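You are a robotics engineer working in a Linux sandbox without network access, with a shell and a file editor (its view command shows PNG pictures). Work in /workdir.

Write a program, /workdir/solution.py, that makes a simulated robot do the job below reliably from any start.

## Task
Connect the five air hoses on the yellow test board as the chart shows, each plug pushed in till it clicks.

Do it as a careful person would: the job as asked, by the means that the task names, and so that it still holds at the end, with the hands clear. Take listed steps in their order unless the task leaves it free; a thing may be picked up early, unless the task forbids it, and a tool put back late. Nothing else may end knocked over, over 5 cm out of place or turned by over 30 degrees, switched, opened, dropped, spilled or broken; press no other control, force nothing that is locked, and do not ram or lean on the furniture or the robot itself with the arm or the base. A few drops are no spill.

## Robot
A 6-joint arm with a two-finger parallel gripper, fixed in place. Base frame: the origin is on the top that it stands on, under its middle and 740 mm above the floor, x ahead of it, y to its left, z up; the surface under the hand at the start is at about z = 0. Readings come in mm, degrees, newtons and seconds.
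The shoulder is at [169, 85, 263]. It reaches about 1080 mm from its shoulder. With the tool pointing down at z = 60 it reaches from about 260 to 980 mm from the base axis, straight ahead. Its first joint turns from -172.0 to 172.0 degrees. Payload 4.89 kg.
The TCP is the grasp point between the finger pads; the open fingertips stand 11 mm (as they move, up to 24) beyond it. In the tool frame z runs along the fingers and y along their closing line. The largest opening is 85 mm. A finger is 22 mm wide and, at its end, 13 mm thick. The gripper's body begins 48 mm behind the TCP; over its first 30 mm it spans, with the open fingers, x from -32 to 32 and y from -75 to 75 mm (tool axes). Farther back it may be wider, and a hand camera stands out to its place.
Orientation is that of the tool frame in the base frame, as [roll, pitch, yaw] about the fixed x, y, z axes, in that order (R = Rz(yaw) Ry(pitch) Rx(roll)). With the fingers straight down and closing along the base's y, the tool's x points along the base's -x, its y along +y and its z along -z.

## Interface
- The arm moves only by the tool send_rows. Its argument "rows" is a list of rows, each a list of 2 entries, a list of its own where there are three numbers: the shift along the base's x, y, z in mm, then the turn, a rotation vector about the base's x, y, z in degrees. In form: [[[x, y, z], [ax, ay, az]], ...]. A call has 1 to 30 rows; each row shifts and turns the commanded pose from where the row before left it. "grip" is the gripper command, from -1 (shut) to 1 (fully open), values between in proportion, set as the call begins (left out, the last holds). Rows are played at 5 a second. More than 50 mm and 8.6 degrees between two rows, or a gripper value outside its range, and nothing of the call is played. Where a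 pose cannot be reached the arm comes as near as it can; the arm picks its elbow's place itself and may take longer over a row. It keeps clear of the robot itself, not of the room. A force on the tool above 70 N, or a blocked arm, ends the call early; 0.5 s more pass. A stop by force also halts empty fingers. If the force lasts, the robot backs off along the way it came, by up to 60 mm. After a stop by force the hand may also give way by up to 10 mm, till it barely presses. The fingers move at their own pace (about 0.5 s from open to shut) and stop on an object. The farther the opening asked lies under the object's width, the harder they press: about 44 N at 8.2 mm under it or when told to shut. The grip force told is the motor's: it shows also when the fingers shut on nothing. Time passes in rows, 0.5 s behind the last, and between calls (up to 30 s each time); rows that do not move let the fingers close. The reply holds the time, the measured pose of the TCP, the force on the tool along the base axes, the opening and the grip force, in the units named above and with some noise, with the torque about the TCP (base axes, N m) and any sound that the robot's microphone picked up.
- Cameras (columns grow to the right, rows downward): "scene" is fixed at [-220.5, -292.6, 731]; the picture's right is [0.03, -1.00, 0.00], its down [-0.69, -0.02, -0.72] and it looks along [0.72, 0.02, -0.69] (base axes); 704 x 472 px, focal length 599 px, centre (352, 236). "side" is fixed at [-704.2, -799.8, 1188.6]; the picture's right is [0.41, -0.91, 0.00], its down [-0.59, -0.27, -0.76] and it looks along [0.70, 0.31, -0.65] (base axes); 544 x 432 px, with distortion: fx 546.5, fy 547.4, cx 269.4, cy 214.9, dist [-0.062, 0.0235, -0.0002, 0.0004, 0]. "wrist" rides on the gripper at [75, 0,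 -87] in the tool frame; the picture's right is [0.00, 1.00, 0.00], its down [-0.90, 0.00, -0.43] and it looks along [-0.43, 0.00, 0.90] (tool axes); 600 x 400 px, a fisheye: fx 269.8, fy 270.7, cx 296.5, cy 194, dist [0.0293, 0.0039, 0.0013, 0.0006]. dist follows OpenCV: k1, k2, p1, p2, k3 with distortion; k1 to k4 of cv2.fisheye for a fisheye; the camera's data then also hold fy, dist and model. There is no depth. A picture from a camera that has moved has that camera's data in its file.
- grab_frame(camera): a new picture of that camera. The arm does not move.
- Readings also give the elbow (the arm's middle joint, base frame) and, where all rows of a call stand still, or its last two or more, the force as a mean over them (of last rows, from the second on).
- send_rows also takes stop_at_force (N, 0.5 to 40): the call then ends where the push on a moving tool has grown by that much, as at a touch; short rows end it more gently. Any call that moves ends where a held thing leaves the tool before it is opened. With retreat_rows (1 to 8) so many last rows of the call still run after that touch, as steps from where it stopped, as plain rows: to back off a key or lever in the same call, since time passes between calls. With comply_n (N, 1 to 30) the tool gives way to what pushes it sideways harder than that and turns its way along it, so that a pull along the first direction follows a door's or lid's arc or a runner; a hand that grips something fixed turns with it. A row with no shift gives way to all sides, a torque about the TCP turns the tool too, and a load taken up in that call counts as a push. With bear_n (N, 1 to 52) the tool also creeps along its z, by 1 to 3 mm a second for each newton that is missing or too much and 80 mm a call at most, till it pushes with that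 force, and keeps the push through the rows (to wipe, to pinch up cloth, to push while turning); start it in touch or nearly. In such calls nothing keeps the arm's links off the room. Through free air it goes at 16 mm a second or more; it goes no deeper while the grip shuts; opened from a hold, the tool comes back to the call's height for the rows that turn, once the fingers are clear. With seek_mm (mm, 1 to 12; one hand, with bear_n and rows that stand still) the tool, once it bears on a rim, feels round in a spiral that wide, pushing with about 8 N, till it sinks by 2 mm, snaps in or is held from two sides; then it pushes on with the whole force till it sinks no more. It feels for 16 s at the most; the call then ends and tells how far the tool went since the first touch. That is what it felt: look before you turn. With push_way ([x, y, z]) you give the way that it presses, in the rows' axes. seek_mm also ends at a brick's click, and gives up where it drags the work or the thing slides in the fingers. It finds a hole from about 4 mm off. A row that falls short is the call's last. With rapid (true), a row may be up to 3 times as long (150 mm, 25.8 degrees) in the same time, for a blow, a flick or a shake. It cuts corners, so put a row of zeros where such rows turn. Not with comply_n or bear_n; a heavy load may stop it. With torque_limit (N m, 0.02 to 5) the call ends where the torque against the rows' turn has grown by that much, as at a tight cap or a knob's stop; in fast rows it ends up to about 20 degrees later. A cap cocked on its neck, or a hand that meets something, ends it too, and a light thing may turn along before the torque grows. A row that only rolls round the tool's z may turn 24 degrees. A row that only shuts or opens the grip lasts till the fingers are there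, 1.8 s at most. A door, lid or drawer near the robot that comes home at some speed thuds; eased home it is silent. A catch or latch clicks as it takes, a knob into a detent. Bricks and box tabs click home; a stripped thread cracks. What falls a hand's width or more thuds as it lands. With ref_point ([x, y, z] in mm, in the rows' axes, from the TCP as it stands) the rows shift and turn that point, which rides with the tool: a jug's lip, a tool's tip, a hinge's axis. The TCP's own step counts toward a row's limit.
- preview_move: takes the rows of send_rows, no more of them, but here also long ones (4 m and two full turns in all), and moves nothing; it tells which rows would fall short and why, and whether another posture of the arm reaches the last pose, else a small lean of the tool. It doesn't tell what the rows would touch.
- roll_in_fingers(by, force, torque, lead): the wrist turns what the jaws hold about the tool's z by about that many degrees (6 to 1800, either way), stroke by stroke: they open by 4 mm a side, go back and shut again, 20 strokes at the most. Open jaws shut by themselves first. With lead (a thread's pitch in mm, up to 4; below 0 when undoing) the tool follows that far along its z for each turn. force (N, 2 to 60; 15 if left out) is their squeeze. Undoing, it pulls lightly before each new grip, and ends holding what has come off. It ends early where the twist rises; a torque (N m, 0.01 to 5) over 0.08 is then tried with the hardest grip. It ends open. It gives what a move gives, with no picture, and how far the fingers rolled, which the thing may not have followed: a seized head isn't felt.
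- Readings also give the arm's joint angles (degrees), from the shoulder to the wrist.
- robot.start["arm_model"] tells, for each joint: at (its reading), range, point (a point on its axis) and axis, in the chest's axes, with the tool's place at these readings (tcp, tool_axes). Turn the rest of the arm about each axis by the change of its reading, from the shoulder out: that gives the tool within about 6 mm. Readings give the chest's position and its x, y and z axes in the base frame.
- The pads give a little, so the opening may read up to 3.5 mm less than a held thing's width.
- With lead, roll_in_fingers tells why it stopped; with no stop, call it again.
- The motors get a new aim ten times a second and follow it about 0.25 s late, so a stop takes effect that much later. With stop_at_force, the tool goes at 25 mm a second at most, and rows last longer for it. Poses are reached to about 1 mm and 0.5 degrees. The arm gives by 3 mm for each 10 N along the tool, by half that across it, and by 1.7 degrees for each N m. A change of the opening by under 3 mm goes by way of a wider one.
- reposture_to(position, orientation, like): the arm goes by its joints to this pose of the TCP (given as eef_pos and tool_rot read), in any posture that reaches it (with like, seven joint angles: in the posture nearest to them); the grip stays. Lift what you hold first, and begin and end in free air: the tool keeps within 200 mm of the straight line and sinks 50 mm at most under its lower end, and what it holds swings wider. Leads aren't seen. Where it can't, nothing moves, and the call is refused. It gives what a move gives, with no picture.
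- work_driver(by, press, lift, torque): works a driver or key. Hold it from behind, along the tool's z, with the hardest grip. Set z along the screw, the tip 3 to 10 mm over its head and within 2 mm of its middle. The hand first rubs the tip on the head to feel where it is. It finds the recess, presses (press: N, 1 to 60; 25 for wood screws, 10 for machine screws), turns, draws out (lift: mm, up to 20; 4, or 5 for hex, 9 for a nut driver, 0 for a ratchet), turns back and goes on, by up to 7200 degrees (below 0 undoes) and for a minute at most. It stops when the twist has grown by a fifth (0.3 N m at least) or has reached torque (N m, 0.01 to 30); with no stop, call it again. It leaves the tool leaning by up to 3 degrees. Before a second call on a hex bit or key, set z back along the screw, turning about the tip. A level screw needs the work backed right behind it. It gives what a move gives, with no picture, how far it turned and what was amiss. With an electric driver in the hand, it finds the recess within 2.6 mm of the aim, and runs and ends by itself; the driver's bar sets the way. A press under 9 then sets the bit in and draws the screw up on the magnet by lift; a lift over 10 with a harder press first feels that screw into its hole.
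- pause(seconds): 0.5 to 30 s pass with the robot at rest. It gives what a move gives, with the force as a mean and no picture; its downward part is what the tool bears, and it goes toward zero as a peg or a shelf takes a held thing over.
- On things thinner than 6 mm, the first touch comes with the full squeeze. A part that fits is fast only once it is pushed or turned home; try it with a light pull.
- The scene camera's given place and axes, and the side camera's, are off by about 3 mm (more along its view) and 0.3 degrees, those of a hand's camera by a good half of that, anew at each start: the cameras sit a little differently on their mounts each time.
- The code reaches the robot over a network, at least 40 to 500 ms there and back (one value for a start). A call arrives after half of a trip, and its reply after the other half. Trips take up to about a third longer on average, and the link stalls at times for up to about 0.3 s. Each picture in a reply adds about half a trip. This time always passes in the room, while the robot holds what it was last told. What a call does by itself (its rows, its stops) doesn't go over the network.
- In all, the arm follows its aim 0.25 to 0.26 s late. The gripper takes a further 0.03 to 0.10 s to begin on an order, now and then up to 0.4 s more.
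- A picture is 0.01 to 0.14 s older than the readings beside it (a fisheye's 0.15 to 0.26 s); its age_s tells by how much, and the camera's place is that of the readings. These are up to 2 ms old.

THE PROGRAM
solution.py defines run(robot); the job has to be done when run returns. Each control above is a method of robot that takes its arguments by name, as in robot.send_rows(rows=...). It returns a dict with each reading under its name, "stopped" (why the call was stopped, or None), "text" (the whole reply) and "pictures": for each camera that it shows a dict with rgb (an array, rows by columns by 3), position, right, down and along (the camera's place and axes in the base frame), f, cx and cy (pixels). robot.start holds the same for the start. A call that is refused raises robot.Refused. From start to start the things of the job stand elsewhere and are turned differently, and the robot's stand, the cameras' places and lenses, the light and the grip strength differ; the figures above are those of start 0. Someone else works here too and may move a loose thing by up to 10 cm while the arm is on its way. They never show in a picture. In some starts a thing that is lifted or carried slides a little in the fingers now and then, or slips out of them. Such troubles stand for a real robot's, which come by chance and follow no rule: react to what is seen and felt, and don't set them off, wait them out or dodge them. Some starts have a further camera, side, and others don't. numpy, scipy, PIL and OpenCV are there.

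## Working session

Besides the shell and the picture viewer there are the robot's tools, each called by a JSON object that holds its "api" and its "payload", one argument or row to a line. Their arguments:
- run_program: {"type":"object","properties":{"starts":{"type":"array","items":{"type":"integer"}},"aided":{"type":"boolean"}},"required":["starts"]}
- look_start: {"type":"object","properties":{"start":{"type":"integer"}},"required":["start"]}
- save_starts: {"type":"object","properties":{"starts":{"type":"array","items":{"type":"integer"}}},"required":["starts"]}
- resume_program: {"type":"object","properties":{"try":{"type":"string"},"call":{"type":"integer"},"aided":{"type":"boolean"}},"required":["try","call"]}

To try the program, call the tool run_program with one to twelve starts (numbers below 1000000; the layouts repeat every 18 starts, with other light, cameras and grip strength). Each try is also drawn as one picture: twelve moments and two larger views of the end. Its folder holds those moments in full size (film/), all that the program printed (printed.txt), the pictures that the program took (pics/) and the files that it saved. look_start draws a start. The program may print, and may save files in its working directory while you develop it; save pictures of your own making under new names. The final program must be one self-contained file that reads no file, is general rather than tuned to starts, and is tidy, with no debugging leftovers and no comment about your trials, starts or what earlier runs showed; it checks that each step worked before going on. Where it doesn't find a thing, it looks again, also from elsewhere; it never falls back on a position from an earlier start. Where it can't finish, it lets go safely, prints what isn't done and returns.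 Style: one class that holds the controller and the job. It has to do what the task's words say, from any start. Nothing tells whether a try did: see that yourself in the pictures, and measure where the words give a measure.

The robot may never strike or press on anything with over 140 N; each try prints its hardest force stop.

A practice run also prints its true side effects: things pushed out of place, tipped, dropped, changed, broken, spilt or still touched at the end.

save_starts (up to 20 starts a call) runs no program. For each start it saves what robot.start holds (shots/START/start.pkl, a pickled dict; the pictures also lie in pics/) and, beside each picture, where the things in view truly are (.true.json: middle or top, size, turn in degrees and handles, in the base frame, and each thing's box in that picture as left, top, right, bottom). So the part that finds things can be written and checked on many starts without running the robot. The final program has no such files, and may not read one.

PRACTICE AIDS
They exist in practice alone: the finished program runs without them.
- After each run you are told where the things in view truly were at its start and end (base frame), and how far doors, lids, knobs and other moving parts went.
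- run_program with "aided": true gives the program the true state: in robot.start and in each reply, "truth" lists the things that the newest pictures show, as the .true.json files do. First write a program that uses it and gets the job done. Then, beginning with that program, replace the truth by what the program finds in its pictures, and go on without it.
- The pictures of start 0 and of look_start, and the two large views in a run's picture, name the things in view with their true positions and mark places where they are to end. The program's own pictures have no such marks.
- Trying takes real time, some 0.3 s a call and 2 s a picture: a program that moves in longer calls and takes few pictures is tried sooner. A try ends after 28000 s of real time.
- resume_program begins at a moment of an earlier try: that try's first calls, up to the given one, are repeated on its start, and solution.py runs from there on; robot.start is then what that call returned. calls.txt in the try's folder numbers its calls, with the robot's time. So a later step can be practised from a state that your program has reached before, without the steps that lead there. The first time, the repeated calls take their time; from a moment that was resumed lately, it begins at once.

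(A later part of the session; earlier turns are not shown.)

{"api": "run_program", "payload": {
  "starts": [157,158,160,161,164,172,173,174],
  "aided": true
}}

```text
start 157: the program ran to its end; ended at 1039 s after 355 calls; force stops 0; side effects: none; picture: runs/039_start157/film.png
truly, at the start (base frame, mm): green air hose middle [104.0, 453.0, 4.0]; green hose plug middle [135.0, 265.0, 7.0], turned -76.0 degrees; green hose plug middle [84.0, 643.0, 7.0], turned -82.0 degrees; orange air hose middle [265.0, 533.0, 4.0]; orange hose plug middle [277.0, 342.0, 7.0], turned -93.0 degrees; orange hose plug middle [252.0, 723.0, 7.0], turned -90.0 degrees; yellow air hose middle [168.0, 352.0, 4.0]; yellow hose plug middle [148.0, 162.0, 7.0], turned -103.0 degrees; yellow hose plug middle [186.0, 542.0, 7.0], turned -100.0 degrees; red air hose middle [142.0, 558.0, 4.0]; red hose plug middle [137.0, 367.0, 7.0], turned -82.0 degrees; red hose plug middle [140.0, 748.0, 7.0], turned -95.0 degrees; blue air hose middle [224.0, 477.0, 4.0]; blue hose plug middle [241.0, 287.0, 7.0], turned -72.0 degrees; blue hose plug middle [207.0, 667.0, 7.0], turned -107.0 degrees; air plan chart middle [-173.0, 418.0, 133.0], turned 91.0 degrees
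truly, at the end (base frame, mm): green air hose middle [-5.0, 303.0, 150.0]; green hose plug middle [29.0, 400.0, 61.0], turned 59.0 degrees; green hose plug middle [-30.0, 195.0, 67.0], turned -61.0 degrees; orange air hose middle [-2.0, 346.0, 154.0]; orange hose plug middle [-30.0, 245.0, 67.0], turned 88.0 degrees; orange hose plug middle [29.0, 440.0, 61.0], turned -16.0 degrees; yellow air hose middle [-4.0, 400.0, 154.0]; yellow hose plug middle [-40.0, 330.0, 57.0], turned -180.0 degrees; yellow hose plug middle [29.0, 480.0, 61.0], turned 123.0 degrees; red air hose middle [1.0, 584.0, 162.0]; red hose plug middle [-30.0, 650.0, 67.0], turned -90.0 degrees; red hose plug middle [29.0, 520.0, 61.0], turned 121.0 degrees; blue air hose middle [-4.0, 654.0, 154.0]; blue hose plug middle [29.0, 560.0, 61.0], turned 164.0 degrees; blue hose plug middle [-29.0, 755.0, 67.0], turned 26.0 degrees; air plan chart middle [-173.0, 418.0, 133.0], turned 91.0 degrees
[999] MISHAP0 rock LIFT DOWN 14 11.93 ['snap'] None
[1038] SEATED 10 True setbacks 0

start 158: the program ran to its end; ended at 1171 s after 447 calls; force stops 0; side effects: none; picture: runs/039_start158/film.png
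truly, at the start (base frame, mm): green air hose middle [64.0, 340.0, 34.0]; green hose plug middle [102.0, 160.0, 7.0], turned 89.0 degrees; green hose plug middle [-33.0, 495.0, 50.0], turned -166.0 degrees; orange air hose middle [210.0, 549.0, 4.0]; orange hose plug middle [245.0, 361.0, 7.0], turned -84.0 degrees; orange hose plug middle [175.0, 737.0, 7.0], turned -77.0 degrees; yellow air hose middle [125.0, 430.0, 18.0]; yellow hose plug middle [-44.0, 363.0, 40.0], turned -84.0 degrees; yellow hose plug middle [263.0, 555.0, 8.0], turned 138.0 degrees; red air hose middle [162.0, 417.0, 11.0]; red hose plug middle [230.0, 239.0, 7.0], turned 111.0 degrees; red hose plug middle [94.0, 596.0, 7.0], turned 110.0 degrees; blue air hose middle [205.0, 353.0, 5.0]; blue hose plug middle [184.0, 163.0, 7.0], turned -86.0 degrees; blue hose plug middle [227.0, 543.0, 7.0], turned 82.0 degrees
truly, at the end (base frame, mm): green air hose middle [-1.0, 307.0, 149.0]; green hose plug middle [-30.0, 195.0, 67.0], turned 120.0 degrees; green hose plug middle [29.0, 400.0, 61.0], turned -120.0 degrees; orange air hose middle [2.0, 345.0, 155.0]; orange hose plug middle [29.0, 440.0, 61.0], turned 161.0 degrees; orange hose plug middle [-29.0, 245.0, 67.0], turned -92.0 degrees; yellow air hose middle [6.0, 409.0, 152.0]; yellow hose plug middle [-40.0, 330.0, 57.0], turned 88.0 degrees; yellow hose plug middle [29.0, 480.0, 61.0], turned -111.0 degrees; red air hose middle [0.0, 586.0, 162.0]; red hose plug middle [29.0, 520.0, 61.0], turned 70.0 degrees; red hose plug middle [-30.0, 650.0, 67.0], turned 40.0 degrees; blue air hose middle [-7.0, 655.0, 153.0]; blue hose plug middle [29.0, 560.0, 61.0], turned 166.0 degrees; blue hose plug middle [-30.0, 755.0, 67.0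], turned -23.0 degrees; air plan chart middle [-195.0, 421.0, 133.0], turned 95.0 degrees
[331] MISHAP0 free end not at once 2
[866] MISHAP0 sweep green 347.77 327.0 -6.72 1.0 34.0 280.0 -20.0
[1171] SEATED 10 True setbacks 0

start 160: the program ran to its end; ended at 1371 s after 547 calls; force stops 0; side effects: none; picture: runs/039_start160/film.png
truly, at the start (base frame, mm): green air hose middle [819.0, -71.0, 10.0]; green hose plug middle [629.0, -53.0, 8.0], turned -2.0 degrees; green hose plug middle [1009.0, -94.0, 8.0], turned -7.0 degrees; orange air hose middle [849.0, -130.0, 8.0]; orange hose plug middle [670.0, -198.0, 7.0], turned 106.0 degrees; orange hose plug middle [1021.0, -48.0, 7.0], turned -59.0 degrees; yellow air hose middle [691.0, -50.0, 5.0]; yellow hose plug middle [509.0, 6.0, 7.0], turned 177.0 degrees; yellow hose plug middle [870.0, -115.0, 17.0], turned 111.0 degrees; red air hose middle [720.0, -14.0, 6.0]; red hose plug middle [530.0, -33.0, 8.0], turned 6.0 degrees; red hose plug middle [911.0, 7.0, 7.0], turned -179.0 degrees; blue air hose middle [829.0, -119.0, 4.0]; blue hose plug middle [639.0, -98.0, 7.0], turned -171.0 degrees; blue hose plug middle [1018.0, -146.0, 7.0], turned 151.0 degrees; air plan chart middle [811.0, 332.0, 133.0], turned 2.0 degrees
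truly, at the end (base frame, mm): green air hose middle [598.0, 116.0, 107.0]; green hose plug middle [494.0, 130.0, 67.0], turned 112.0 degrees; green hose plug middle [700.0, 71.0, 61.0], turned 40.0 degrees; orange air hose middle [648.0, 98.0, 154.0]; orange hose plug middle [740.0, 70.0, 61.0], turned -179.0 degrees; orange hose plug middle [545.0, 130.0, 68.0], turned 89.0 degrees; yellow air hose middle [713.0, 97.0, 152.0]; yellow hose plug middle [630.0, 140.0, 57.0], turned -10.0 degrees; yellow hose plug middle [780.0, 71.0, 61.0], turned 174.0 degrees; red air hose middle [884.0, 104.0, 162.0]; red hose plug middle [820.0, 71.0, 61.0], turned -25.0 degrees; red hose plug middle [950.0, 130.0, 67.0], turned -89.0 degrees; blue air hose middle [961.0, 110.0, 151.0]; blue hose plug middle [860.0, 71.0, 61.0], turned 112.0 degrees; blue hose plug middle [1055.0, 130.0, 67.0], turned -80.0 degrees; air plan chart middle [811.0, 332.0, 133.0], turned 2.0 degrees
Setback: the red plug sits badly in the fingers
[151] MISHAP RuntimeError('the red plug sits badly in the fingers')
[476] MISHAP0 rock valve 1 14 10.94 ['snap'] None
[682] MISHAP0 rock SWING B 2 7.2 [] None
[686] MISHAP0 rock SWING B 0 7.37 [] None
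[690] MISHAP0 no click SWING B
[714] MISHAP0 rock SWING B 7 5.57 [] None
[717] MISHAP0 rock SWING B 4 5.9 [] None
[723] MISHAP0 no click SWING B
[744] MISHAP0 rock SWING B 4 5.79 [] None
[748] MISHAP0 rock SWING B 3 5.65 [] None
[751] MISHAP0 no click SWING B
[784] MISHAP0 no click SWING B
Setback: the plug did not click into SWING B
[788] MISHAP RuntimeError('the plug did not click into SWING B')
[1061] MISHAP0 rock SWING B 11 6.04 [] None
[1065] MISHAP0 rock SWING B 11 6.23 [] None
[1069] MISHAP0 no click SWING B
[1092] MISHAP0 rock SWING B 14 7.94 [] None
[1096] MISHAP0 rock SWING B 14 8.04 [] None
[1104] MISHAP0 no click SWING B
[1141] MISHAP0 rock SWING B 6 7.82 [] None
[1145] MISHAP0 rock SWING B 4 9.47 [] None
[1148] MISHAP0 no click SWING B
[1168] MISHAP0 rock SWING B 13 10.72 [] None
[1172] MISHAP0 rock SWING B 10 13.01 [] None
[1173] MISHAP0 no click SWING B
Setback: the plug did not click into SWING B
[1177] MISHAP RuntimeError('the plug did not click into SWING B')
[1295] MISHAP0 rock SWING B 7 12.23 ['snap'] None
[1371] SEATED 10 True setbacks 3

start 161: the program ran to its end; ended at 1142 s after 425 calls; force stops 0; side effects: none; picture: runs/039_start161/film.png
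truly, at the start (base frame, mm): green air hose middle [121.0, 364.0, 7.0]; green hose plug middle [94.0, 175.0, 7.0], turned -70.0 degrees; green hose plug middle [168.0, 548.0, 7.0], turned 71.0 degrees; orange air hose middle [271.0, 404.0, 4.0]; orange hose plug middle [281.0, 213.0, 7.0], turned -77.0 degrees; orange hose plug middle [262.0, 595.0, 7.0], turned -88.0 degrees; yellow air hose middle [190.0, 396.0, 7.0]; yellow hose plug middle [112.0, 223.0, 7.0], turned -75.0 degrees; yellow hose plug middle [290.0, 558.0, 8.0], turned 55.0 degrees; red air hose middle [142.0, 417.0, 6.0]; red hose plug middle [218.0, 243.0, 7.0], turned 119.0 degrees; red hose plug middle [91.0, 601.0, 7.0], turned -99.0 degrees; blue air hose middle [195.0, 497.0, 4.0]; blue hose plug middle [231.0, 309.0, 7.0], turned -78.0 degrees; blue hose plug middle [153.0, 683.0, 7.0], turned -95.0 degrees; air plan chart middle [-233.0, 439.0, 133.0], turned 100.0 degrees
truly, at the end (base frame, mm): green air hose middle [-5.0, 302.0, 149.0]; green hose plug middle [-30.0, 195.0, 67.0], turned 149.0 degrees; green hose plug middle [29.0, 400.0, 61.0], turned -120.0 degrees; orange air hose middle [-9.0, 345.0, 153.0]; orange hose plug middle [-30.0, 245.0, 67.0], turned 89.0 degrees; orange hose plug middle [29.0, 440.0, 61.0], turned -16.0 degrees; yellow air hose middle [-5.0, 399.0, 154.0]; yellow hose plug middle [29.0, 480.0, 61.0], turned -52.0 degrees; yellow hose plug middle [-40.0, 330.0, 57.0], turned -3.0 degrees; red air hose middle [1.0, 585.0, 162.0]; red hose plug middle [29.0, 520.0, 61.0], turned 71.0 degrees; red hose plug middle [-30.0, 650.0, 67.0], turned 41.0 degrees; blue air hose middle [4.0, 668.0, 151.0]; blue hose plug middle [-30.0, 755.0, 67.0], turned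 115.0 degrees; blue hose plug middle [29.0, 560.0, 61.0], turned 21.0 degrees; air plan chart middle [-233.0, 439.0, 133.0], turned 100.0 degrees
[565] MISHAP0 free end not at once 0
[588] MISHAP0 replug blue
[1142] SEATED 10 True setbacks 0

start 164: the program ran to its end; ended at 926 s after 369 calls; force stops 0; side effects: none; picture: runs/039_start164/film.png
truly, at the start (base frame, mm): green air hose middle [-15.0, 377.0, 38.0]; green hose plug middle [156.0, 406.0, 14.0], turned 36.0 degrees; green hose plug middle [-158.0, 267.0, 10.0], turned 3.0 degrees; orange air hose middle [162.0, 506.0, 5.0]; orange hose plug middle [183.0, 316.0, 7.0], turned -88.0 degrees; orange hose plug middle [127.0, 693.0, 8.0], turned 73.0 degrees; yellow air hose middle [136.0, 375.0, 6.0]; yellow hose plug middle [86.0, 191.0, 7.0], turned -88.0 degrees; yellow hose plug middle [208.0, 552.0, 8.0], turned 63.0 degrees; red air hose middle [129.0, 450.0, 8.0]; red hose plug middle [234.0, 295.0, 8.0], turned 133.0 degrees; red hose plug middle [84.0, 630.0, 7.0], turned -92.0 degrees; blue air hose middle [109.0, 569.0, 7.0]; blue hose plug middle [82.0, 382.0, 14.0], turned -180.0 degrees; blue hose plug middle [173.0, 748.0, 7.0], turned -113.0 degrees; air plan chart middle [-222.0, 431.0, 133.0], turned 74.0 degrees
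truly, at the end (base frame, mm): green air hose middle [-6.0, 295.0, 152.0]; green hose plug middle [29.0, 400.0, 61.0], turned -120.0 degrees; green hose plug middle [-30.0, 195.0, 67.0], turned 122.0 degrees; orange air hose middle [2.0, 349.0, 154.0]; orange hose plug middle [29.0, 440.0, 61.0], turned 163.0 degrees; orange hose plug middle [-29.0, 245.0, 67.0], turned -91.0 degrees; yellow air hose middle [-3.0, 402.0, 154.0]; yellow hose plug middle [-39.0, 330.0, 57.0], turned 179.0 degrees; yellow hose plug middle [29.0, 480.0, 61.0], turned 131.0 degrees; red air hose middle [2.0, 586.0, 162.0]; red hose plug middle [29.0, 520.0, 62.0], turned 67.0 degrees; red hose plug middle [-29.0, 650.0, 67.0], turned 40.0 degrees; blue air hose middle [-3.0, 654.0, 154.0]; blue hose plug middle [-29.0, 755.0, 68.0], turned -154.0 degrees; blue hose plug middle [29.0, 560.0, 61.0], turned -15.0 degrees; air plan chart middle [-222.0, 431.0, 133.0], turned 74.0 degrees
[178] MISHAP0 rock valve 4 14 11.68 ['snap'] None
[926] SEATED 10 True setbacks 0

start 172: the program ran to its end; ended at 1010 s after 388 calls; force stops 0; side effects: none; picture: runs/039_start172/film.png
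truly, at the start (base frame, mm): green air hose middle [705.0, 12.0, 4.0]; green hose plug middle [514.0, 7.0, 7.0], turned -174.0 degrees; green hose plug middle [896.0, 14.0, 7.0], turned 177.0 degrees; orange air hose middle [858.0, -94.0, 4.0]; orange hose plug middle [672.0, -55.0, 7.0], turned 154.0 degrees; orange hose plug middle [1047.0, -99.0, 7.0], turned -168.0 degrees; yellow air hose middle [761.0, -24.0, 4.0]; yellow hose plug middle [570.0, -19.0, 7.0], turned -173.0 degrees; yellow hose plug middle [952.0, -30.0, 7.0], turned 177.0 degrees; red air hose middle [862.0, -8.0, 6.0]; red hose plug middle [672.0, -32.0, 8.0], turned 10.0 degrees; red hose plug middle [1052.0, 7.0, 7.0], turned 175.0 degrees; blue air hose middle [756.0, -150.0, 4.0]; blue hose plug middle [565.0, -164.0, 7.0], turned -165.0 degrees; blue hose plug middle [946.0, -138.0, 7.0], turned 173.0 degrees
truly, at the end (base frame, mm): green air hose middle [597.0, 88.0, 110.0]; green hose plug middle [700.0, 71.0, 61.0], turned -50.0 degrees; green hose plug middle [494.0, 130.0, 67.0], turned -85.0 degrees; orange air hose middle [646.0, 105.0, 154.0]; orange hose plug middle [545.0, 131.0, 68.0], turned -4.0 degrees; orange hose plug middle [740.0, 70.0, 62.0], turned -88.0 degrees; yellow air hose middle [711.0, 97.0, 153.0]; yellow hose plug middle [630.0, 140.0, 57.0], turned -10.0 degrees; yellow hose plug middle [780.0, 72.0, 61.0], turned 151.0 degrees; red air hose middle [882.0, 108.0, 161.0]; red hose plug middle [950.0, 130.0, 67.0], turned 50.0 degrees; red hose plug middle [820.0, 71.0, 62.0], turned -151.0 degrees; blue air hose middle [957.0, 104.0, 154.0]; blue hose plug middle [1055.0, 130.0, 67.0], turned 155.0 degrees; blue hose plug middle [860.0, 71.0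, 61.0], turned -65.0 degrees; air plan chart middle [900.0, 286.0, 133.0], turned 3.0 degrees
[149] MISHAP0 sweep red 319.66 303.0 -11.5 1.0 48.0 20.0 20.0
[853] MISHAP0 rock SWING B 0 8.57 [] None
[857] MISHAP0 rock SWING B 0 8.59 [] None
[860] MISHAP0 no click SWING B
[884] MISHAP0 rock SWING B 6 8.89 ['snap'] None
[898] MISHAP0 free end not at once 3
[976] MISHAP0 press again SWING B 0.0
Setback: the fingers did not get the orange plug
[988] MISHAP RuntimeError('the fingers did not get the orange plug')
[1010] SEATED 10 True setbacks 1

start 173: the program ran to its end; ended at 902 s after 359 calls; force stops 0; side effects: none; picture: runs/039_start173/film.png
truly, at the start (base frame, mm): green air hose middle [728.0, -37.0, 4.0]; green hose plug middle [537.0, -35.0, 7.0], turned 179.0 degrees; green hose plug middle [919.0, -39.0, 7.0], turned 173.0 degrees; orange air hose middle [785.0, -174.0, 4.0]; orange hose plug middle [594.0, -174.0, 7.0], turned 173.0 degrees; orange hose plug middle [976.0, -173.0, 7.0], turned 176.0 degrees; yellow air hose middle [860.0, -70.0, 4.0]; yellow hose plug middle [671.0, -94.0, 7.0], turned -180.0 degrees; yellow hose plug middle [1050.0, -46.0, 7.0], turned -177.0 degrees; red air hose middle [834.0, 7.0, 4.0]; red hose plug middle [643.0, 6.0, 7.0], turned -166.0 degrees; red hose plug middle [1025.0, 10.0, 7.0], turned 162.0 degrees; blue air hose middle [772.0, -137.0, 4.0]; blue hose plug middle [581.0, -136.0, 7.0], turned -167.0 degrees; blue hose plug middle [963.0, -138.0, 7.0], turned 158.0 degrees
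truly, at the end (base frame, mm): green air hose middle [598.0, 125.0, 118.0]; green hose plug middle [700.0, 71.0, 61.0], turned -140.0 degrees; green hose plug middle [494.0, 130.0, 67.0], turned -111.0 degrees; orange air hose middle [647.0, 104.0, 154.0]; orange hose plug middle [740.0, 70.0, 61.0], turned 91.0 degrees; orange hose plug middle [546.0, 130.0, 67.0], turned 179.0 degrees; yellow air hose middle [710.0, 97.0, 154.0]; yellow hose plug middle [780.0, 71.0, 61.0], turned -27.0 degrees; yellow hose plug middle [630.0, 139.0, 57.0], turned -166.0 degrees; red air hose middle [889.0, 108.0, 160.0]; red hose plug middle [950.0, 129.0, 67.0], turned 177.0 degrees; red hose plug middle [820.0, 71.0, 61.0], turned 35.0 degrees; blue air hose middle [963.0, 112.0, 150.0]; blue hose plug middle [861.0, 71.0, 62.0], turned 116.0 degrees; blue hose plug middle [1055.0, 129.0, 67.0], turned -77.0 degrees; air plan chart middle [839.0, 322.0, 133.0], turned 0.0 degrees
[821] MISHAP0 rock SWING B 5 11.67 ['snap'] None
[902] SEATED 10 True setbacks 0

start 174: the program ran to its end; ended at 888 s after 352 calls; force stops 0; side effects: none; picture: runs/039_start174/film.png
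truly, at the start (base frame, mm): green air hose middle [751.0, -57.0, 4.0]; green hose plug middle [560.0, -54.0, 7.0], turned 180.0 degrees; green hose plug middle [942.0, -61.0, 7.0], turned 175.0 degrees; orange air hose middle [781.0, -170.0, 4.0]; orange hose plug middle [591.0, -178.0, 7.0], turned 179.0 degrees; orange hose plug middle [972.0, -160.0, 7.0], turned -179.0 degrees; yellow air hose middle [692.0, -141.0, 4.0]; yellow hose plug middle [504.0, -162.0, 7.0], turned 167.0 degrees; yellow hose plug middle [871.0, -79.0, 7.0], turned -148.0 degrees; red air hose middle [777.0, -9.0, 4.0]; red hose plug middle [586.0, -19.0, 7.0], turned -164.0 degrees; red hose plug middle [968.0, 2.0, 7.0], turned 164.0 degrees; blue air hose middle [756.0, -141.0, 10.0]; blue hose plug middle [567.0, -113.0, 7.0], turned -100.0 degrees; blue hose plug middle [946.0, -149.0, 7.0], turned 90.0 degrees
truly, at the end (base frame, mm): green air hose middle [549.0, 107.0, 150.0]; green hose plug middle [650.0, 71.0, 61.0], turned -122.0 degrees; green hose plug middle [445.0, 130.0, 67.0], turned -119.0 degrees; orange air hose middle [595.0, 103.0, 154.0]; orange hose plug middle [495.0, 130.0, 67.0], turned -14.0 degrees; orange hose plug middle [690.0, 71.0, 62.0], turned -107.0 degrees; yellow air hose middle [660.0, 100.0, 154.0]; yellow hose plug middle [730.0, 71.0, 61.0], turned -28.0 degrees; yellow hose plug middle [580.0, 140.0, 57.0], turned 164.0 degrees; red air hose middle [834.0, 102.0, 162.0]; red hose plug middle [770.0, 71.0, 61.0], turned -20.0 degrees; red hose plug middle [900.0, 130.0, 67.0], turned -74.0 degrees; blue air hose middle [910.0, 109.0, 153.0]; blue hose plug middle [811.0, 71.0, 61.0], turned 34.0 degrees; blue hose plug middle [1005.0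, 129.0, 67.0], turned 10.0 degrees; air plan chart middle [827.0, 330.0, 133.0], turned 2.0 degrees
[331] MISHAP0 rock LIFT DOWN 14 13.17 ['snap'] None
[795] MISHAP0 free end not at once 2
[888] SEATED 10 True setbacks 0
```

```bash
cd /workdir/dev; ls; wc -l p*.py; ls ../runs | tail -20
```

```text
ba.py
base.py
build.sh
cam.py
drift.py
e1.py
e2.py
e3.py
e4.py
ev.sh
fake.py
fakeall.sh
final.py
final_k.py
final_subs.py
mont.py
o1.py
o10.py
o11.py
o12.py
o13.py
o14.py
o15.py
o16.py
o17.py
o18.py
o19.py
o2.py
o20.py
o21.py
o22.py
o23.py
o24.py
o25.py
o26.py
o27.py
o28.py
o29.py
o3.py
o30.py
o31.py
o32.py
o33.py
o34.py
o35.py
o36.py
o37.py
o38.py
o39.py
o4.py
o40.py
o41.py
o42.py
o43.py
o44.py
o45.py
o46.py
o47.py
o48.py
o49.py
o5.py
o50.py
o51.py
o52.py
o53.py
o54.py
o55.py
o6.py
o60.py
o61.py
o62.py
o63.py
o64.py
o7.py
o70.py
o71.py
o72.py
o73.py
o74.py
o8.py
o9.py
old_p1_d.py
old_p1_e.py
old_p1_head_f.py
old_p1_head_g.py
old_p1_head_h.py
old_p1_head_j.py
old_p1_head_k.py
old_p2_d.py
old_p2_e.py
old_p2_vision_f.py
old_p2_vision_g.py
old_p2_vision_h.py
old_p2_vision_j.py
old_p2_vision_k.py
old_p3_ctrl_f.py
old_p3_ctrl_g.py
old_p3_ctrl_h.py
old_p3_ctrl_j.py
old_p3_ctrl_k.py
old_p3_e.py
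old_p4_a.py
old_p4_b.py
old_p4_c.py
old_p4_d.py
old_p4_e.py
old_p4_job_f.py
old_p4_job_g.py
old_p4_job_h.py
old_p4_job_i.py
old_p4_job_j.py
old_p4_job_k.py
p1_head.py
p2_vision.py
p3_ctrl.py
p4_job.py
pm.py
pushes.sh
sub.py
t_chart.py
t_exp.py
t_main.py
t_pull.py
t_survey.py
t_swivel.py
tri.py
viz.py
   377 p1_head.py
   307 p2_vision.py
   332 p3_ctrl.py
   915 p4_job.py
    10 pm.py
  1941 total
036_start150
036_start151
036_start152
036_start153
036_start154
036_start155
036_start156
036_start157
036_start158
036_start159
037_start139
038_start139
039_start157
039_start158
039_start160
039_start161
039_start164
039_start172
039_start173
039_start174
```

```bash
cd /workdir/dev; cat p4_job.py
```

```text
    def survey(self, wide=False):
        """Views of the table in front of the board, and of the board; if wide, from places farther apart."""
        if wide:
            stations = [((-240, -150, 0), -55), ((-120, 30, 30), -70), ((130, 30, 30), -70), ((290, -140, 0), -55)]
        else:
            stations = [((-140, -130, 0), -55), ((10, -115, 0), 30), ((0, 10, 30), -70), ((150, -130, 0), -55)]
        sides = np.r_[np.roll((0, -60, 60), self.setbacks), -120, 120]
        views = []
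        for target, back in stations[::1 if self.pose[0][0] < 0 else -1]:
            self.look_at(target, [(side, back, height) for side in sides for height in (340, 385)], (270, 250, 290))
            views.append(self.look())
        if self.table_edge is None:
            self.table_edge = find_table_edge(views)
        self.keep("wide" if wide else "survey", views=views)
        return views

    def close_views(self, place, azimuth):
        """Two views of a plug from close by, if possible from either side of the azimuth in which it points."""
        heights, alongs, sides = spread((175, 230, 290), (50, 0, -60, 110), (90, -90, 45, -45, 0, 150, -150))
        offsets = np.outer(sides, heading(azimuth + 90)) + np.outer(alongs, heading(azimuth)) + np.outer(heights, UP)
        costs = (heights - 175) / 8 + np.abs(alongs - 40) / 25 + np.abs(np.abs(sides) - 90) / 30
        views = []
        for _ in range(2):
            self.look_at(place, offsets, azimuth + np.array([0, 20, -20, 45, -45, 90, -90]), costs)
            views.append(self.look())
            apart = np.degrees(np.arccos(np.clip(-unit(offsets) @ sight_line(views[0], place), -1, 1)))
            costs = costs + np.maximum(50 - apart, 0) ** 2 / 40
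        return views

    # Taking a plug

    def grasp_choices(self, centre, azimuth, dip, sequel, slants=SLANTS):
        """Ways to take a plug by its body, the fingers slanting along it from behind, and what they cost.

        The sequel gives, for each slant, the stances from which the plug could then be pushed in.
        """
        slants, lifts, skews = spread(slants, (-2, 0, 1, 1.5, 2, 3, 4.5, 6), (0, 8, -8, 16, -16, 24, -24))
        axes = heading(azimuth + skews, dip)
        rotations = tool_axes(azimuth + skews, 90 - slants - dip)
        ends = centre + finger_lead(slants, lifts)[:, None] * axes + lifts[:, None] * heading(azimuth + skews, dip - 90)
        positions = ends - FINGER_REACH * rotations[:, :, 2]
        costs, joints = self.pose_costs(positions, rotations, tips=0.2, body=6.0)
        costs += self.pose_costs(positions - BACK_OFF * rotations[:, :, 2], rotations)[0] / 2
        costs += ((slants - slants[0]) / 6) ** 2 + (lifts + 2) ** 2 / 6 + 3 * np.maximum(lifts - 3, 0) ** 2
        costs += (skews / 6) ** 2
        for slant, stances in sequel.items():
            winding = np.maximum(np.abs(stances.rolls - joints[slants == slant, 5:]) - stances.free_roll, 0)
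            costs[slants == slant] += (stances.costs + winding).min(1)
        return costs, positions, rotations, axes

    def plan_grasp(self, plug, views, sequel, like=False):
        """The best way to take a plug that keeps the fingers off the other hoses."""
        azimuth, dip = plug.angles[:2]
        centre = plug.centre
        if centre[2] < (3 if plug.bare else 11.5) and abs(dip) < 9:
            centre, dip = np.r_[centre[:2], 2.5 if plug.bare else BODY_HALF[2]], 0.0
        costs, positions, rotations, axes = self.grasp_choices(centre, azimuth, dip, sequel,
                                                               PINCH_SLANTS if plug.bare else SLANTS)
        costs += 55 * sum(np.linalg.norm(centre - place) < 12 for place in self.refused)
        if like:
            costs[np.abs(self.posture(positions, rotations)[0][:, 5] - self.reading["joint angles"][-1]) > 40] = np.inf
        fingers = positions[:, None] + finger_points(PICK_OPENING, 3.0) @ rotations.transpose(0, 2, 1)
        touches = {other: touched_volume(views, other, centre, fingers) for other in PLAN if other != plug.colour}

        def costs_without(moved):
            return costs + 3 * np.sqrt(sum(count for other, count in touches.items() if other not in moved))

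        best = int(np.argmin(costs_without(())))
        return SimpleNamespace(plug=plug, centre=centre, axis=axes[best], pose=(positions[best], rotations[best]),
                               cost=costs_without(())[best], costs_without=costs_without, touches={other: int(n[best]) for other, n in touches.items() if n[best]})

    def take(self, colour, place, azimuth, sequel, limit=np.inf):
        """Look at the plug near this place from close by, once more on the way in, and grasp it if that is handy."""
        for tolerance in (0.25, 0.28, 0.3):
            views = self.close_views(place, azimuth)
            plugs = [plug for plug in find_plugs(views, colour) or [fit_plug(views, colour, place)]
                     if plug and plug.sound and np.linalg.norm(plug.centre - place) < 110]
            if not plugs:
                self.keep("lost", views=views, colour=colour, place=place)
                self.note("MISHAP0", "not seen", colour)
                azimuth += 30
                continue
            plug = min(plugs, key=lambda plug: np.linalg.norm(plug.centre - place))
            place, azimuth = plug.centre, plug.angles[0]
            for socket in self.seated_ends(colour):
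                self.bows[colour] = hose_bow(socket, plug.centre, plug.axis)[:-3]
            with self.ignoring(colour):
                grasp = self.plan_grasp(plug, views, sequel)
            if not grasp.cost < limit:
                self.keep("dear", views=views, colour=colour, place=place)
                self.tell(plug)
                self.note("dear", grasp.cost, limit, grasp.touches)
                return False
            position, rotation = grasp.pose
            self.travel([(position - BACK_OFF * rotation[:, 2], rotation)])
            views.append(self.look())
            plug = fit_plug(views, colour, plug.centre, plug.angles)
            self.tell(plug)
            self.keep("take", plug=plug, views=views)
            if plug and plug.sound and plug.misfit < tolerance and np.linalg.norm(plug.centre - place) < 4:
                with self.ignoring(colour):
                    grasp = self.plan_grasp(plug, views, sequel, like=True)
                self.note("grasp", grasp.cost, grasp.touches)
                if grasp.cost < np.inf:
                    self.close_on(colour, grasp.centre, grasp.axis, grasp.pose)
                    self.bows.pop(colour, None)
                    return True
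        return False

    def pinch(self, grasp):
        """Take a hose by a bare stretch, as neither of its plugs can be had."""
        position, rotation = grasp.pose
        self.travel([(position - BACK_OFF * rotation[:, 2], rotation)])
        self.close_on(grasp.plug.colour, grasp.centre, grasp.axis, grasp.pose, bare=True)

    def close_on(self, colour, centre, axis, pose, bare=False):
        """Slide the open fingers over a plug's body or a bare hose, feeling for things in the way, and shut them."""
        position, rotation = pose
        self.move([(position - 20 * rotation[:, 2], rotation)], 15.0, settle=2)
        if self.follow([pose], 3.0, stop_at_force=5.0):
            self.note("touch", (self.pose[0] - position) @ rotation)
            self.move([(self.pose[0] - 1.0 * rotation[:, 2], rotation)])
        if (position - self.pose[0]) @ rotation[:, 2] < 5:
            self.rest(4, grip=-1.0)
        least, most = (2.5, 9) if bare else (9, 17 if centre[2] < 9 else 21)
        if not least < self.reading["opening"] < most:
            self.note("closed", self.reading["opening"], (self.pose[0] - position) @ rotation)
            self.refused.append(centre)
            raise RuntimeError(f"the fingers did not get the {colour} plug")
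        position, rotation = self.pose
        self.opening = self.reading["opening"]
        self.hold = SimpleNamespace(
            colour=colour, place=(centre - position) @ rotation * (1, 0, 1), far_end=None, least=least,
            slant=np.degrees(np.arctan2(axis @ rotation[:, 0], axis @ rotation[:, 2])))
        self.note("hold", self.reading["opening"], self.reading["grasp_force"], self.hold.place, self.hold.slant)

    def seated_stances(self, socket, slant):
        """The sides from which slanting fingers may grasp the plug that stands in a socket."""
        colour = self.seated[socket]
        trailing = azimuth_of(self.bows[colour][10] - SOCKETS[socket])
        with self.ignoring(colour, socket):
            return self.stances(usual_hold(slant), socket, trailing)

    def seated_stance(self, socket):
        """The handiest way to grasp the plug that stands in a socket: its cost, the fingers' slant and the azimuth."""
        return min((cost + abs(slant - SLANTS[0]) / 3, slant, azimuth) for slant in SLANTS
                   for stances in [self.seated_stances(socket, slant)]
                   for cost, azimuth in zip(stances.costs, stances.azimuths))

    def grip_seated(self, socket, stance, rise=0.0):
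        """Grasp the plug that stands in a socket, so far above its seat."""
        colour = self.seated[socket]
        cost, slant, azimuth = stance
        self.note("grip seated", socket, rise, cost, slant, azimuth)
        if cost == np.inf:
            raise RuntimeError(f"the plug in {socket} can't be reached")
        position, rotation = socket_pose(usual_hold(slant), socket, azimuth, TIP - SEATED - rise - 1)
        with self.ignoring(None, socket):
            self.travel([(position - BACK_OFF * rotation[:, 2], rotation)])
        try:
            self.close_on(colour, SOCKETS[socket] + (SEATED + rise) * UP, -UP, (position, rotation))
        finally:
            if self.reading["opening"] < 2:
                del self.seated[socket]
                self.pressed = [other for other in self.pressed if other != socket]

    def held_plug(self):
        """The middle and the axis of the held plug."""
        position, rotation = self.pose
        slant = np.radians(self.hold.slant)
        return position + rotation @ self.hold.place, rotation @ (np.sin(slant), 0, np.cos(slant))

    def check_hold(self, least_score):
        """See whether the plug still sits in the fingers, and how far it has slid."""
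        view = self.look()
        centre, axis = self.held_plug()
        shift, score = body_shift(view, self.hold.colour, centre, axis)
        self.keep("hold", views=[view], pose=self.pose, hold=self.hold)
        self.tell(SimpleNamespace(colour=self.hold.colour, centre=centre, axis=axis, angles=np.array([azimuth_of(self.pose[1][:, 0]), 90, 0]), errors=[self.reading["opening"]], grow=shift, stub=score))
        if self.reading["opening"] < self.hold.least or (abs(shift) > 9 if score > 0.45 else score < least_score):
            raise RuntimeError(f"the {self.hold.colour} plug sits badly in the fingers")
        if score > 0.45:
            self.hold.place = self.hold.place + (shift + 0.5) * axis @ self.pose[1]

    def back_off(self):
        """Draw the open fingers back along themselves, rising too where the wrist would come near things."""
        position, rotation = self.pose
        ends = position - BACK_OFF * rotation[:, 2] + np.outer((0, 15, 30), UP)
        room = np.minimum(*[self.clearances(position + part * (ends - position), np.stack([rotation] * 3)).body
                            for part in (0.5, 1.0)])
        self.move([(ends[np.argmax(np.minimum(room, 12))], rotation)], 12.0)

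    def release(self):
        """Open the fingers, and draw them back if they are down among things."""
        self.hold = None
        self.set_opening(PICK_OPENING)
        if self.pose[0][2] < 120:
            self.back_off()

    # Carrying

    def steer(self, stages, limit=np.inf):
        """The cheapest smooth way for the held plug through one choice of each stage; None if it exceeds the limit.

        A stage gives for each choice the plug's middle, the hand's azimuth, the plug's dip and a cost.
        """
        usual_step = np.array([10.0, 10.0, 12.0, 20.0, 20.0, 28.0])
        position, rotation = self.pose
        lifted = (position + 35 * UP, rotation)
        total, before, trail = np.zeros(1), self.posture(lifted[0][None], rotation[None])[0], []
        for centres, azimuths, dips, costs in stages:
            positions, rotations = held_pose(self.hold, centres, azimuths, dips)
            more, joints = self.pose_costs(positions, rotations, tips=2.0, opening=self.opening)
            effort = cdist(joints / usual_step, before / usual_step, "sqeuclidean")
            ways = np.where(effort < 9, total + effort, np.inf)
            trail.append((positions, rotations, ways.argmin(1)))
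            total, before = ways.min(1) + costs + more, joints
            if total.min() == np.inf:
                self.note("steer fails at", len(trail), len(stages))
                return None
        way, choice = [], total.argmin()
        for positions, rotations, earlier in trail[::-1]:
            way.insert(0, (positions[choice], rotations[choice]))
            choice = earlier[choice]
        self.note("steer", total.min(), [round(azimuth_of(r[:, 0]) % 360) for _, r in way], self.path_cost([lifted] + way, 5.0))
        return [lifted] + way if self.path_cost([lifted] + way, 5.0) < limit else None

    def carry(self, way):
        self.move(way[:1], 10.0, settle=0)
        self.move(way[1:], 18.0, 6.0, settle=2)

    def edge_risk(self, places):
        return np.maximum(self.table_edge + 100 - places[..., 1], 0) / 20

    def hanging_stages(self, spot, facing, heights_down):
        """Peel the held hose up from over its far end, carry it hanging, and lower that end toward a spot."""
        centre, axis = self.held_plug()
        first_dip = dip_of(axis)
        far_end = np.clip(self.hold.far_end, (-260, self.table_edge + 80, 0), (330, 40, 0))
        azimuths, heights, nods, dx, dy = spread(
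            range(0, 360, 15), (345, 310), (0, -15, 15), (0, -70, 70), (0, 50, -40))
        strays = (345 - heights) / 35 + np.abs(nods) / 15 + np.hypot(dx, dy) / 50
        stages = []
        for rise, along in zip((0.25, 0.45, 0.65, 0.85) + (1.0,) * 8, (0.0,) * 4 + tuple(np.linspace(0, 1, 8))):
            under = far_end + along * (spot - far_end) + np.stack([dx, dy, 0 * dx], 1)
            centres = centre + rise * (hanging_place(under, azimuths, heights) - centre)
            askew = (1 - rise) * (wrap(azimuths - azimuth_of(centre - far_end)) / 30) ** 2
            stages.append((centres, azimuths, first_dip + rise * (HANG_DIP + nods - first_dip),
                           strays + askew + self.edge_risk(centres) + self.edge_risk(under)))
        swings, nods = spread(range(-30, 31, 15), (0, -15, 15))
        for height in heights_down:
            stages.append((hanging_place(spot, facing + swings, height), facing + swings, HANG_DIP + nods,
< truncated lines 254-650 >
...      places = [view.position + ray * (view.position[2] - 18) / -ray[2] for ray in body_rays(view, colour)
                  if np.linalg.norm(np.cross(mouths, ray), axis=1).min() > 14]
        return [place for place in places if 200 < np.linalg.norm((place - SOCKETS[socket])[:2]) < 330
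                and np.linalg.norm(place - spot) < 330 and self.table_edge - 20 < place[1] < 100], view

    def find_free_end(self, colour, socket):
        """Where the free plug of a hose with one end in this socket rests, or None; and the views that were taken."""
        places, view = self.look_round(colour, socket, self.landings[colour])
        spot, views = landing_spot(socket, self.landings[colour]), [view]
        if len(places) != 1:
            self.note("MISHAP0", "free end not at once", len(places))
            views += self.survey()
            places = [plug.centre for plug in find_plugs(views, colour)] + places
        for bearing in (355.0, 185.0):
            if not places:
                places, _ = self.attempt(lambda: self.look_round(colour, socket, bearing)) or ([], None)
        place = min(places, key=lambda place: np.linalg.norm(place - spot), default=None)
        if place is not None: self.note("landed", place - spot, bearing_of(socket, place), np.linalg.norm((place - SOCKETS[socket])[:2]))
        return place, views

    def sweep(self, colour, place, costs):
        """Push the bow of a hose round its seated end with shut fingers, till its free plug rests in a better spot."""
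        socket = self.sockets_of(colour)[0]
        foot, start = SOCKETS[socket] * (1, 1, 0), bearing_of(socket, place)
        reach = np.linalg.norm((place - foot)[:2])
        insets, leads, azimuths, tilts = spread((1, 3, 5), (48, 34), range(0, 360, 20), (0, 20, -20))
        rotations = tool_axes(azimuths, tilts)
        touches = self.bows[colour][-insets.astype(int)]
        radii, heights = np.linalg.norm((touches - foot)[:, :2], axis=1), np.maximum(touches[:, 2] - 32, 22)
        for goal in BEARINGS[np.argsort(costs + np.abs(BEARINGS - start) / 5)[:10]]:
            side, track = np.sign(goal - start), foot + reach * heading(np.linspace(start, goal, 9))
            if abs(goal - start) < 12 or track[:, 1].min() < min(self.table_edge + 45, place[1] - 1):
                continue
            first = bearing_of(socket, touches) - side * np.degrees(leads / radii)
            last = goal + side * (4 * self.tries[colour] - 6)
            arc = [first + part * (last - first) for part in (0, 0, 0.25, 0.5, 0.75, 1, 0.8, 0.8)]
            path = [foot + radii[:, None] * heading(bearings) + np.outer(heights + lift, UP)
                    - FINGER_REACH * rotations[:, :, 2] for bearings, lift in zip(arc, (90, 0, 0, 0, 0, 0, 0, 90))]
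            with self.ignoring(colour):
                total, joints = zip(*[self.pose_costs(positions, rotations, tips=5.0) for positions in path])
            total = np.max(total, 0) + 2.5 * insets - leads / 3 + np.abs(tilts) / 10 + crowding(azimuths, start + 180)
            total[np.ptp(np.array(joints)[:, :, 5], axis=0) > 90] = np.inf
            total += self.pose_costs(path[0], rotations)[0] / 4
            best = total.argmin()
            if total[best] < 60:
                self.note("MISHAP0", "sweep", colour, start, goal, total[best], insets[best], leads[best], azimuths[best], tilts[best])
                way = [(positions[best], rotations[best]) for positions in path]
                self.travel([(way[0][0] + 10 * UP, way[0][1])])
                self.set_opening(2.0)
                self.move(way[1:], 10.0)
                self.set_opening(PICK_OPENING)
                return self.expect_free_end(colour, socket, goal)
        self.tries[colour] += 2
        raise RuntimeError(f"the {colour} hose can't be swept to a better spot")

    def replug(self, colour):
        """Pull the one seated plug of a hose out again, and begin that hose anew."""
        socket = self.sockets_of(colour)[0]
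        self.note("MISHAP0", "replug", colour)
        self.botched.append(self.planned[colour])
        self.tries[colour] = 0
        self.grip_seated(socket, self.seated_stance(socket))
        self.hold.far_end = landing_spot(socket, self.landings[colour])
        del self.seated[socket], self.bows[colour]
        self.listen()
        self.move([(self.pose[0] + 25 * UP, self.pose[1])], 3.0)
        self.heard = ""
        self.plug_first([])

    def swivels(self, socket, twist):
        """The arcs of azimuths through which the hand has room to swivel the plug in a socket against a twist."""
        stances = self.seated_stances(socket, SLANTS[0])
        azimuths, costs = (values[::-1 if twist > 0 else 1] for values in (stances.azimuths, stances.costs))
        return [SimpleNamespace(socket=socket, azimuths=azimuths[i:j + 1], cost=costs[i:j + 1].max())
                for i, j in combinations(range(len(azimuths)), 2)
                if 35 <= abs(azimuths[j] - azimuths[i]) <= 110 and costs[i:j + 1].max() < 12]

    def untwist(self, colour, twist):
        """Swivel the plugs of a connected hose in their sockets till little twist is left."""
        for _ in range(2):
            arcs = [arc for socket in PLAN[colour] for arc in self.swivels(socket, twist)]
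            if abs(twist) < MOST_TWIST or not arcs:
                self.note("twist", colour, twist)
                return
            arc = min(arcs, key=lambda arc: arc.cost - np.ptp(arc.azimuths) / 4)
            self.note("untwist", colour, twist, arc.socket, arc.azimuths[0], arc.azimuths[-1], "cost", arc.cost)
            self.grip_seated(arc.socket, (arc.cost, SLANTS[0], arc.azimuths[0]))
            mouth, (position, rotation) = SOCKETS[arc.socket], self.pose
            turns = [turn(UP, azimuth - arc.azimuths[0]) for azimuth in arc.azimuths[1:]]
            self.move([(mouth + by @ (position - mouth), by @ rotation) for by in turns], settle=2)
            self.note("swivelled", self.reading["force"], self.reading["torque"], self.reading["opening"], self.heard.split())
            self.press_home(arc.socket)
            self.release()
            twist += arc.azimuths[-1] - arc.azimuths[0]

    def finish_hose(self, colour):
        """Connect the free end of a hose; if it can't be had where it rests, move it or begin the hose anew."""
        first, second = self.sockets_of(colour)
        self.expect_bow(colour)
        self.tries[colour] += 1
        place, views = self.find_free_end(colour, first)
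        if place is None or self.tries[colour] > 7:
            return self.replug(colour)
        bearing = bearing_of(first, place)
        self.expect_free_end(colour, first, bearing)
        costs = self.resting_costs(colour, views)
        with self.ignoring(colour):
            sequel = self.second_sequel(first, second)
        limit = costs.min() + 30 + 12 * self.tries[colour] if self.tries[colour] < 5 else np.inf
        if not self.take(colour, place, bearing, sequel, limit):
            return self.sweep(colour, place, costs)
        stances = self.stances(self.hold, second, azimuth_of(SOCKETS[first] - SOCKETS[second]))
        stages = self.round_stages(SOCKETS[first], SOCKETS[second], 90.0)
        way = self.steer(stages + [self.socket_stage(second, stances)])
        if not way:
            raise RuntimeError(f"no clear way to {second}")
        self.carry(way)
        self.push_in(second)
        if any(colour in earlier for earlier in COMES_AFTER.values()):
            self.untwist(colour, twist_of(first, second, bearing, azimuth_of(way[-1][1][:, 0])))
        self.film()

    def inspect(self):
        """Look at the seated plugs; press again on those that stand high or don't show. Tells whether all were home."""
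        slopes, distances, azimuths = spread((13, 21, 30), (195, 235), (270, 250, 290, 232, 308))
        views = []
        for target in ((-260, 59, 85), (-125, 35, 80), (-20, 0, 80), (60, 0, 80), (222, 59, 85)):
            self.look_at(target, heading(azimuths, -slopes) * distances[:, None], (270, 250, 290, 232, 308),
                         slopes + distances / 10 + np.abs(azimuths - 270) / 10)
            views.append(self.look())
        self.keep("inspect", views=views)
        suspects = {}
        for socket, colour in self.seated.items():
            collar = SOCKETS[socket] + COLLAR * UP
            sights = [collar_rise(view, colour, SOCKETS[socket]) for view in views
                      if sample(view, view.free, collar) > 0.9 and np.linalg.norm(view.position - collar) < 290]
            rises = [rise for rise, score in sights if score > 0.5]
            self.note("inspect", socket, np.round(sights, 1))
            play = 1.0 if self.doubt or self.seated_stance(socket)[0] < 40 else 1.4
            if not rises and self.pressed.count(socket) < 1 + self.doubt:
                suspects[socket] = 0.0
            elif rises and np.median(rises) > play + self.pressed.count(socket):
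                suspects[socket] = np.median(rises)
        for socket, rise in suspects.items():
            self.note("MISHAP0", "press again", socket, rise)
            self.pressed.append(socket)
            self.grip_seated(socket, self.seated_stance(socket), rise)
            self.press_home(socket)
            self.release()
        self.doubt = False
        return not suspects

    def put_down(self):
        """Put the held plug back on the table, held as usual, as it may have turned in the fingers."""
        colour = self.hold.colour
        vars(self.hold).update(vars(usual_hold(np.clip(self.hold.slant, SLANTS[0], SLANTS[1]), 2.0)))
        if not self.seated_ends(colour):
            return self.lay_down()
        socket = self.sockets_of(colour)[0]
        costs = self.resting_costs(colour, []) + np.abs(BEARINGS - self.landings[colour]) / 10
        swings = np.arange(-60.0, 61.0, 10.0)
        for bearing in BEARINGS[np.argsort(costs)[:12:2]]:
            spot = landing_spot(socket, bearing)
            way = self.steer(self.round_stages(SOCKETS[socket], spot, 42.0) + [
                (spot + height * UP, bearing + swings, 42.0, np.abs(swings) / 10) for height in (90, 55, 24)])
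            if way:
                self.note("put down", bearing)
                self.carry(way)
                return self.expect_free_end(colour, socket, bearing)
        raise RuntimeError("no clear way back to the table")

    def recover(self):
        """After a setback: put down what is still held, and let go."""
        self.setbacks += 1
        self.bows = {colour: bow for colour, bow in self.bows.items() if self.seated_ends(colour)}
        self.rest(2)
        if self.hold and self.reading["opening"] > self.hold.least:
            centre = self.held_plug()[0]
            if centre[2] > 30 and all(np.linalg.norm(centre - SOCKETS[socket]) > 22 for socket in self.seated):
                self.attempt(self.put_down)
        self.attempt(self.release)
        for colour in PLAN:
            self.expect_bow(colour)

    def step(self):
        """Do the next piece of the job; tells whether all is done."""
        ends = {colour: len(self.seated_ends(colour)) for colour in PLAN}
        self.listen()
        if not self.calibrated:
            self.locate_board()
        if self.doubt or len(self.seated) == len(SOCKETS):
            return self.inspect() and len(self.seated) == len(SOCKETS)
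        if 1 in ends.values():
            self.finish_hose(min(ends, key=lambda colour: ends[colour] != 1))
        else:
            self.begin_hose()
        return False

    def attempt(self, action):
        """Gives what an action gives, or None if it met with trouble."""
        try:
            return action()
        except (RuntimeError, ValueError, LookupError, TypeError, self.robot.Refused) as trouble:
            print(f"Setback: {trouble}")
            self.note("MISHAP" if isinstance(trouble, RuntimeError) else "MISHAP0", repr(trouble)[:120])
            if not isinstance(trouble, RuntimeError): import traceback; traceback.print_exc()
            self.film()
            return None

    def withdraw(self):
        """Take the hand up, clear of the board and the hoses."""
        self.look_at((0, -100, 0), [(x, -70, z) for z in (385, 430) for x in (0, 100, -100)], (270, 250, 290))

    def work(self):
        done = False
        for _ in range(MOST_STEPS):
            done = self.attempt(self.step)
            if done or self.setbacks == MOST_SETBACKS:
                break
            if done is None:
                self.recover()
        if self.hold:
            self.recover()
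        if self.calibrated:
            self.attempt(self.withdraw)
        for colour, sockets in PLAN.items():
            for socket in sockets:
                if socket not in self.seated:
                    print(f"Not done: the {colour} hose is not plugged into {socket}.")
        if not done and len(self.seated) == len(SOCKETS):
            print("Not done: the last check that all plugs are home.")
        self.note("SEATED", len(self.seated), done, "setbacks", self.setbacks)

    # DEV
    def film(self):
        self.robot.grab_frame(camera="scene")

    def keep(self, tag, **things):
        import pickle, gzip
        if "views" in things:
            things["views"] = [SimpleNamespace(**{**vars(v), "colours": {}, "rgb": v.raw, "raw": None, "free": v.free > 0.5}) for v in things["views"]]
        state = {k: v for k, v in vars(self).items() if k not in ("robot", "log")}
        state["reading"] = {k: v for k, v in self.reading.items() if k != "pictures"}
        pickle.dump((things, state), gzip.open(f"k{self.reading['time_s']:04.0f}_{tag}.pkl", "wb", 1))

    def tell(self, plug):
        if plug is None:
            return self.note("plug None")
        off = None
        if self.truth:
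            T = [(np.array(t["centre"]) - self.origin) @ self.axes for t in self.truth if t["name"] == plug.colour + " hose plug"]
            H = [(np.array(c) - self.origin) @ self.axes for t in self.truth if t["name"] == plug.colour + " air hose" for c in t["corners"]]
            if T:
                q = min(T, key=lambda q: np.linalg.norm(q - plug.centre))
                A = plug_axes(*plug.angles[:2], 0)
                off = (q - plug.centre) @ A - (2.5, 0, 0)
                if H:
                    d = unit(q - min(H, key=lambda h: np.linalg.norm(h - q))) @ A
                    off = np.r_[off, np.degrees(d[1:])]
        self.note(" plug", plug.centre.round(1), plug.angles.round(), np.array(plug.errors), plug.grow, plug.stub, "true off", None if off is None else off.round(1))

    def note(self, *things):
        line = f"[{self.reading['time_s']:.0f}] " + " ".join(str(np.round(np.asarray(t, float), 2).tolist() if isinstance(t, (np.ndarray, float, np.floating)) else t) for t in things)
        open("log.txt", "a").write(line + "\n")
        if things[0] in ("MISHAP", "MISHAP0", "SEATED"):
            print(line)
```

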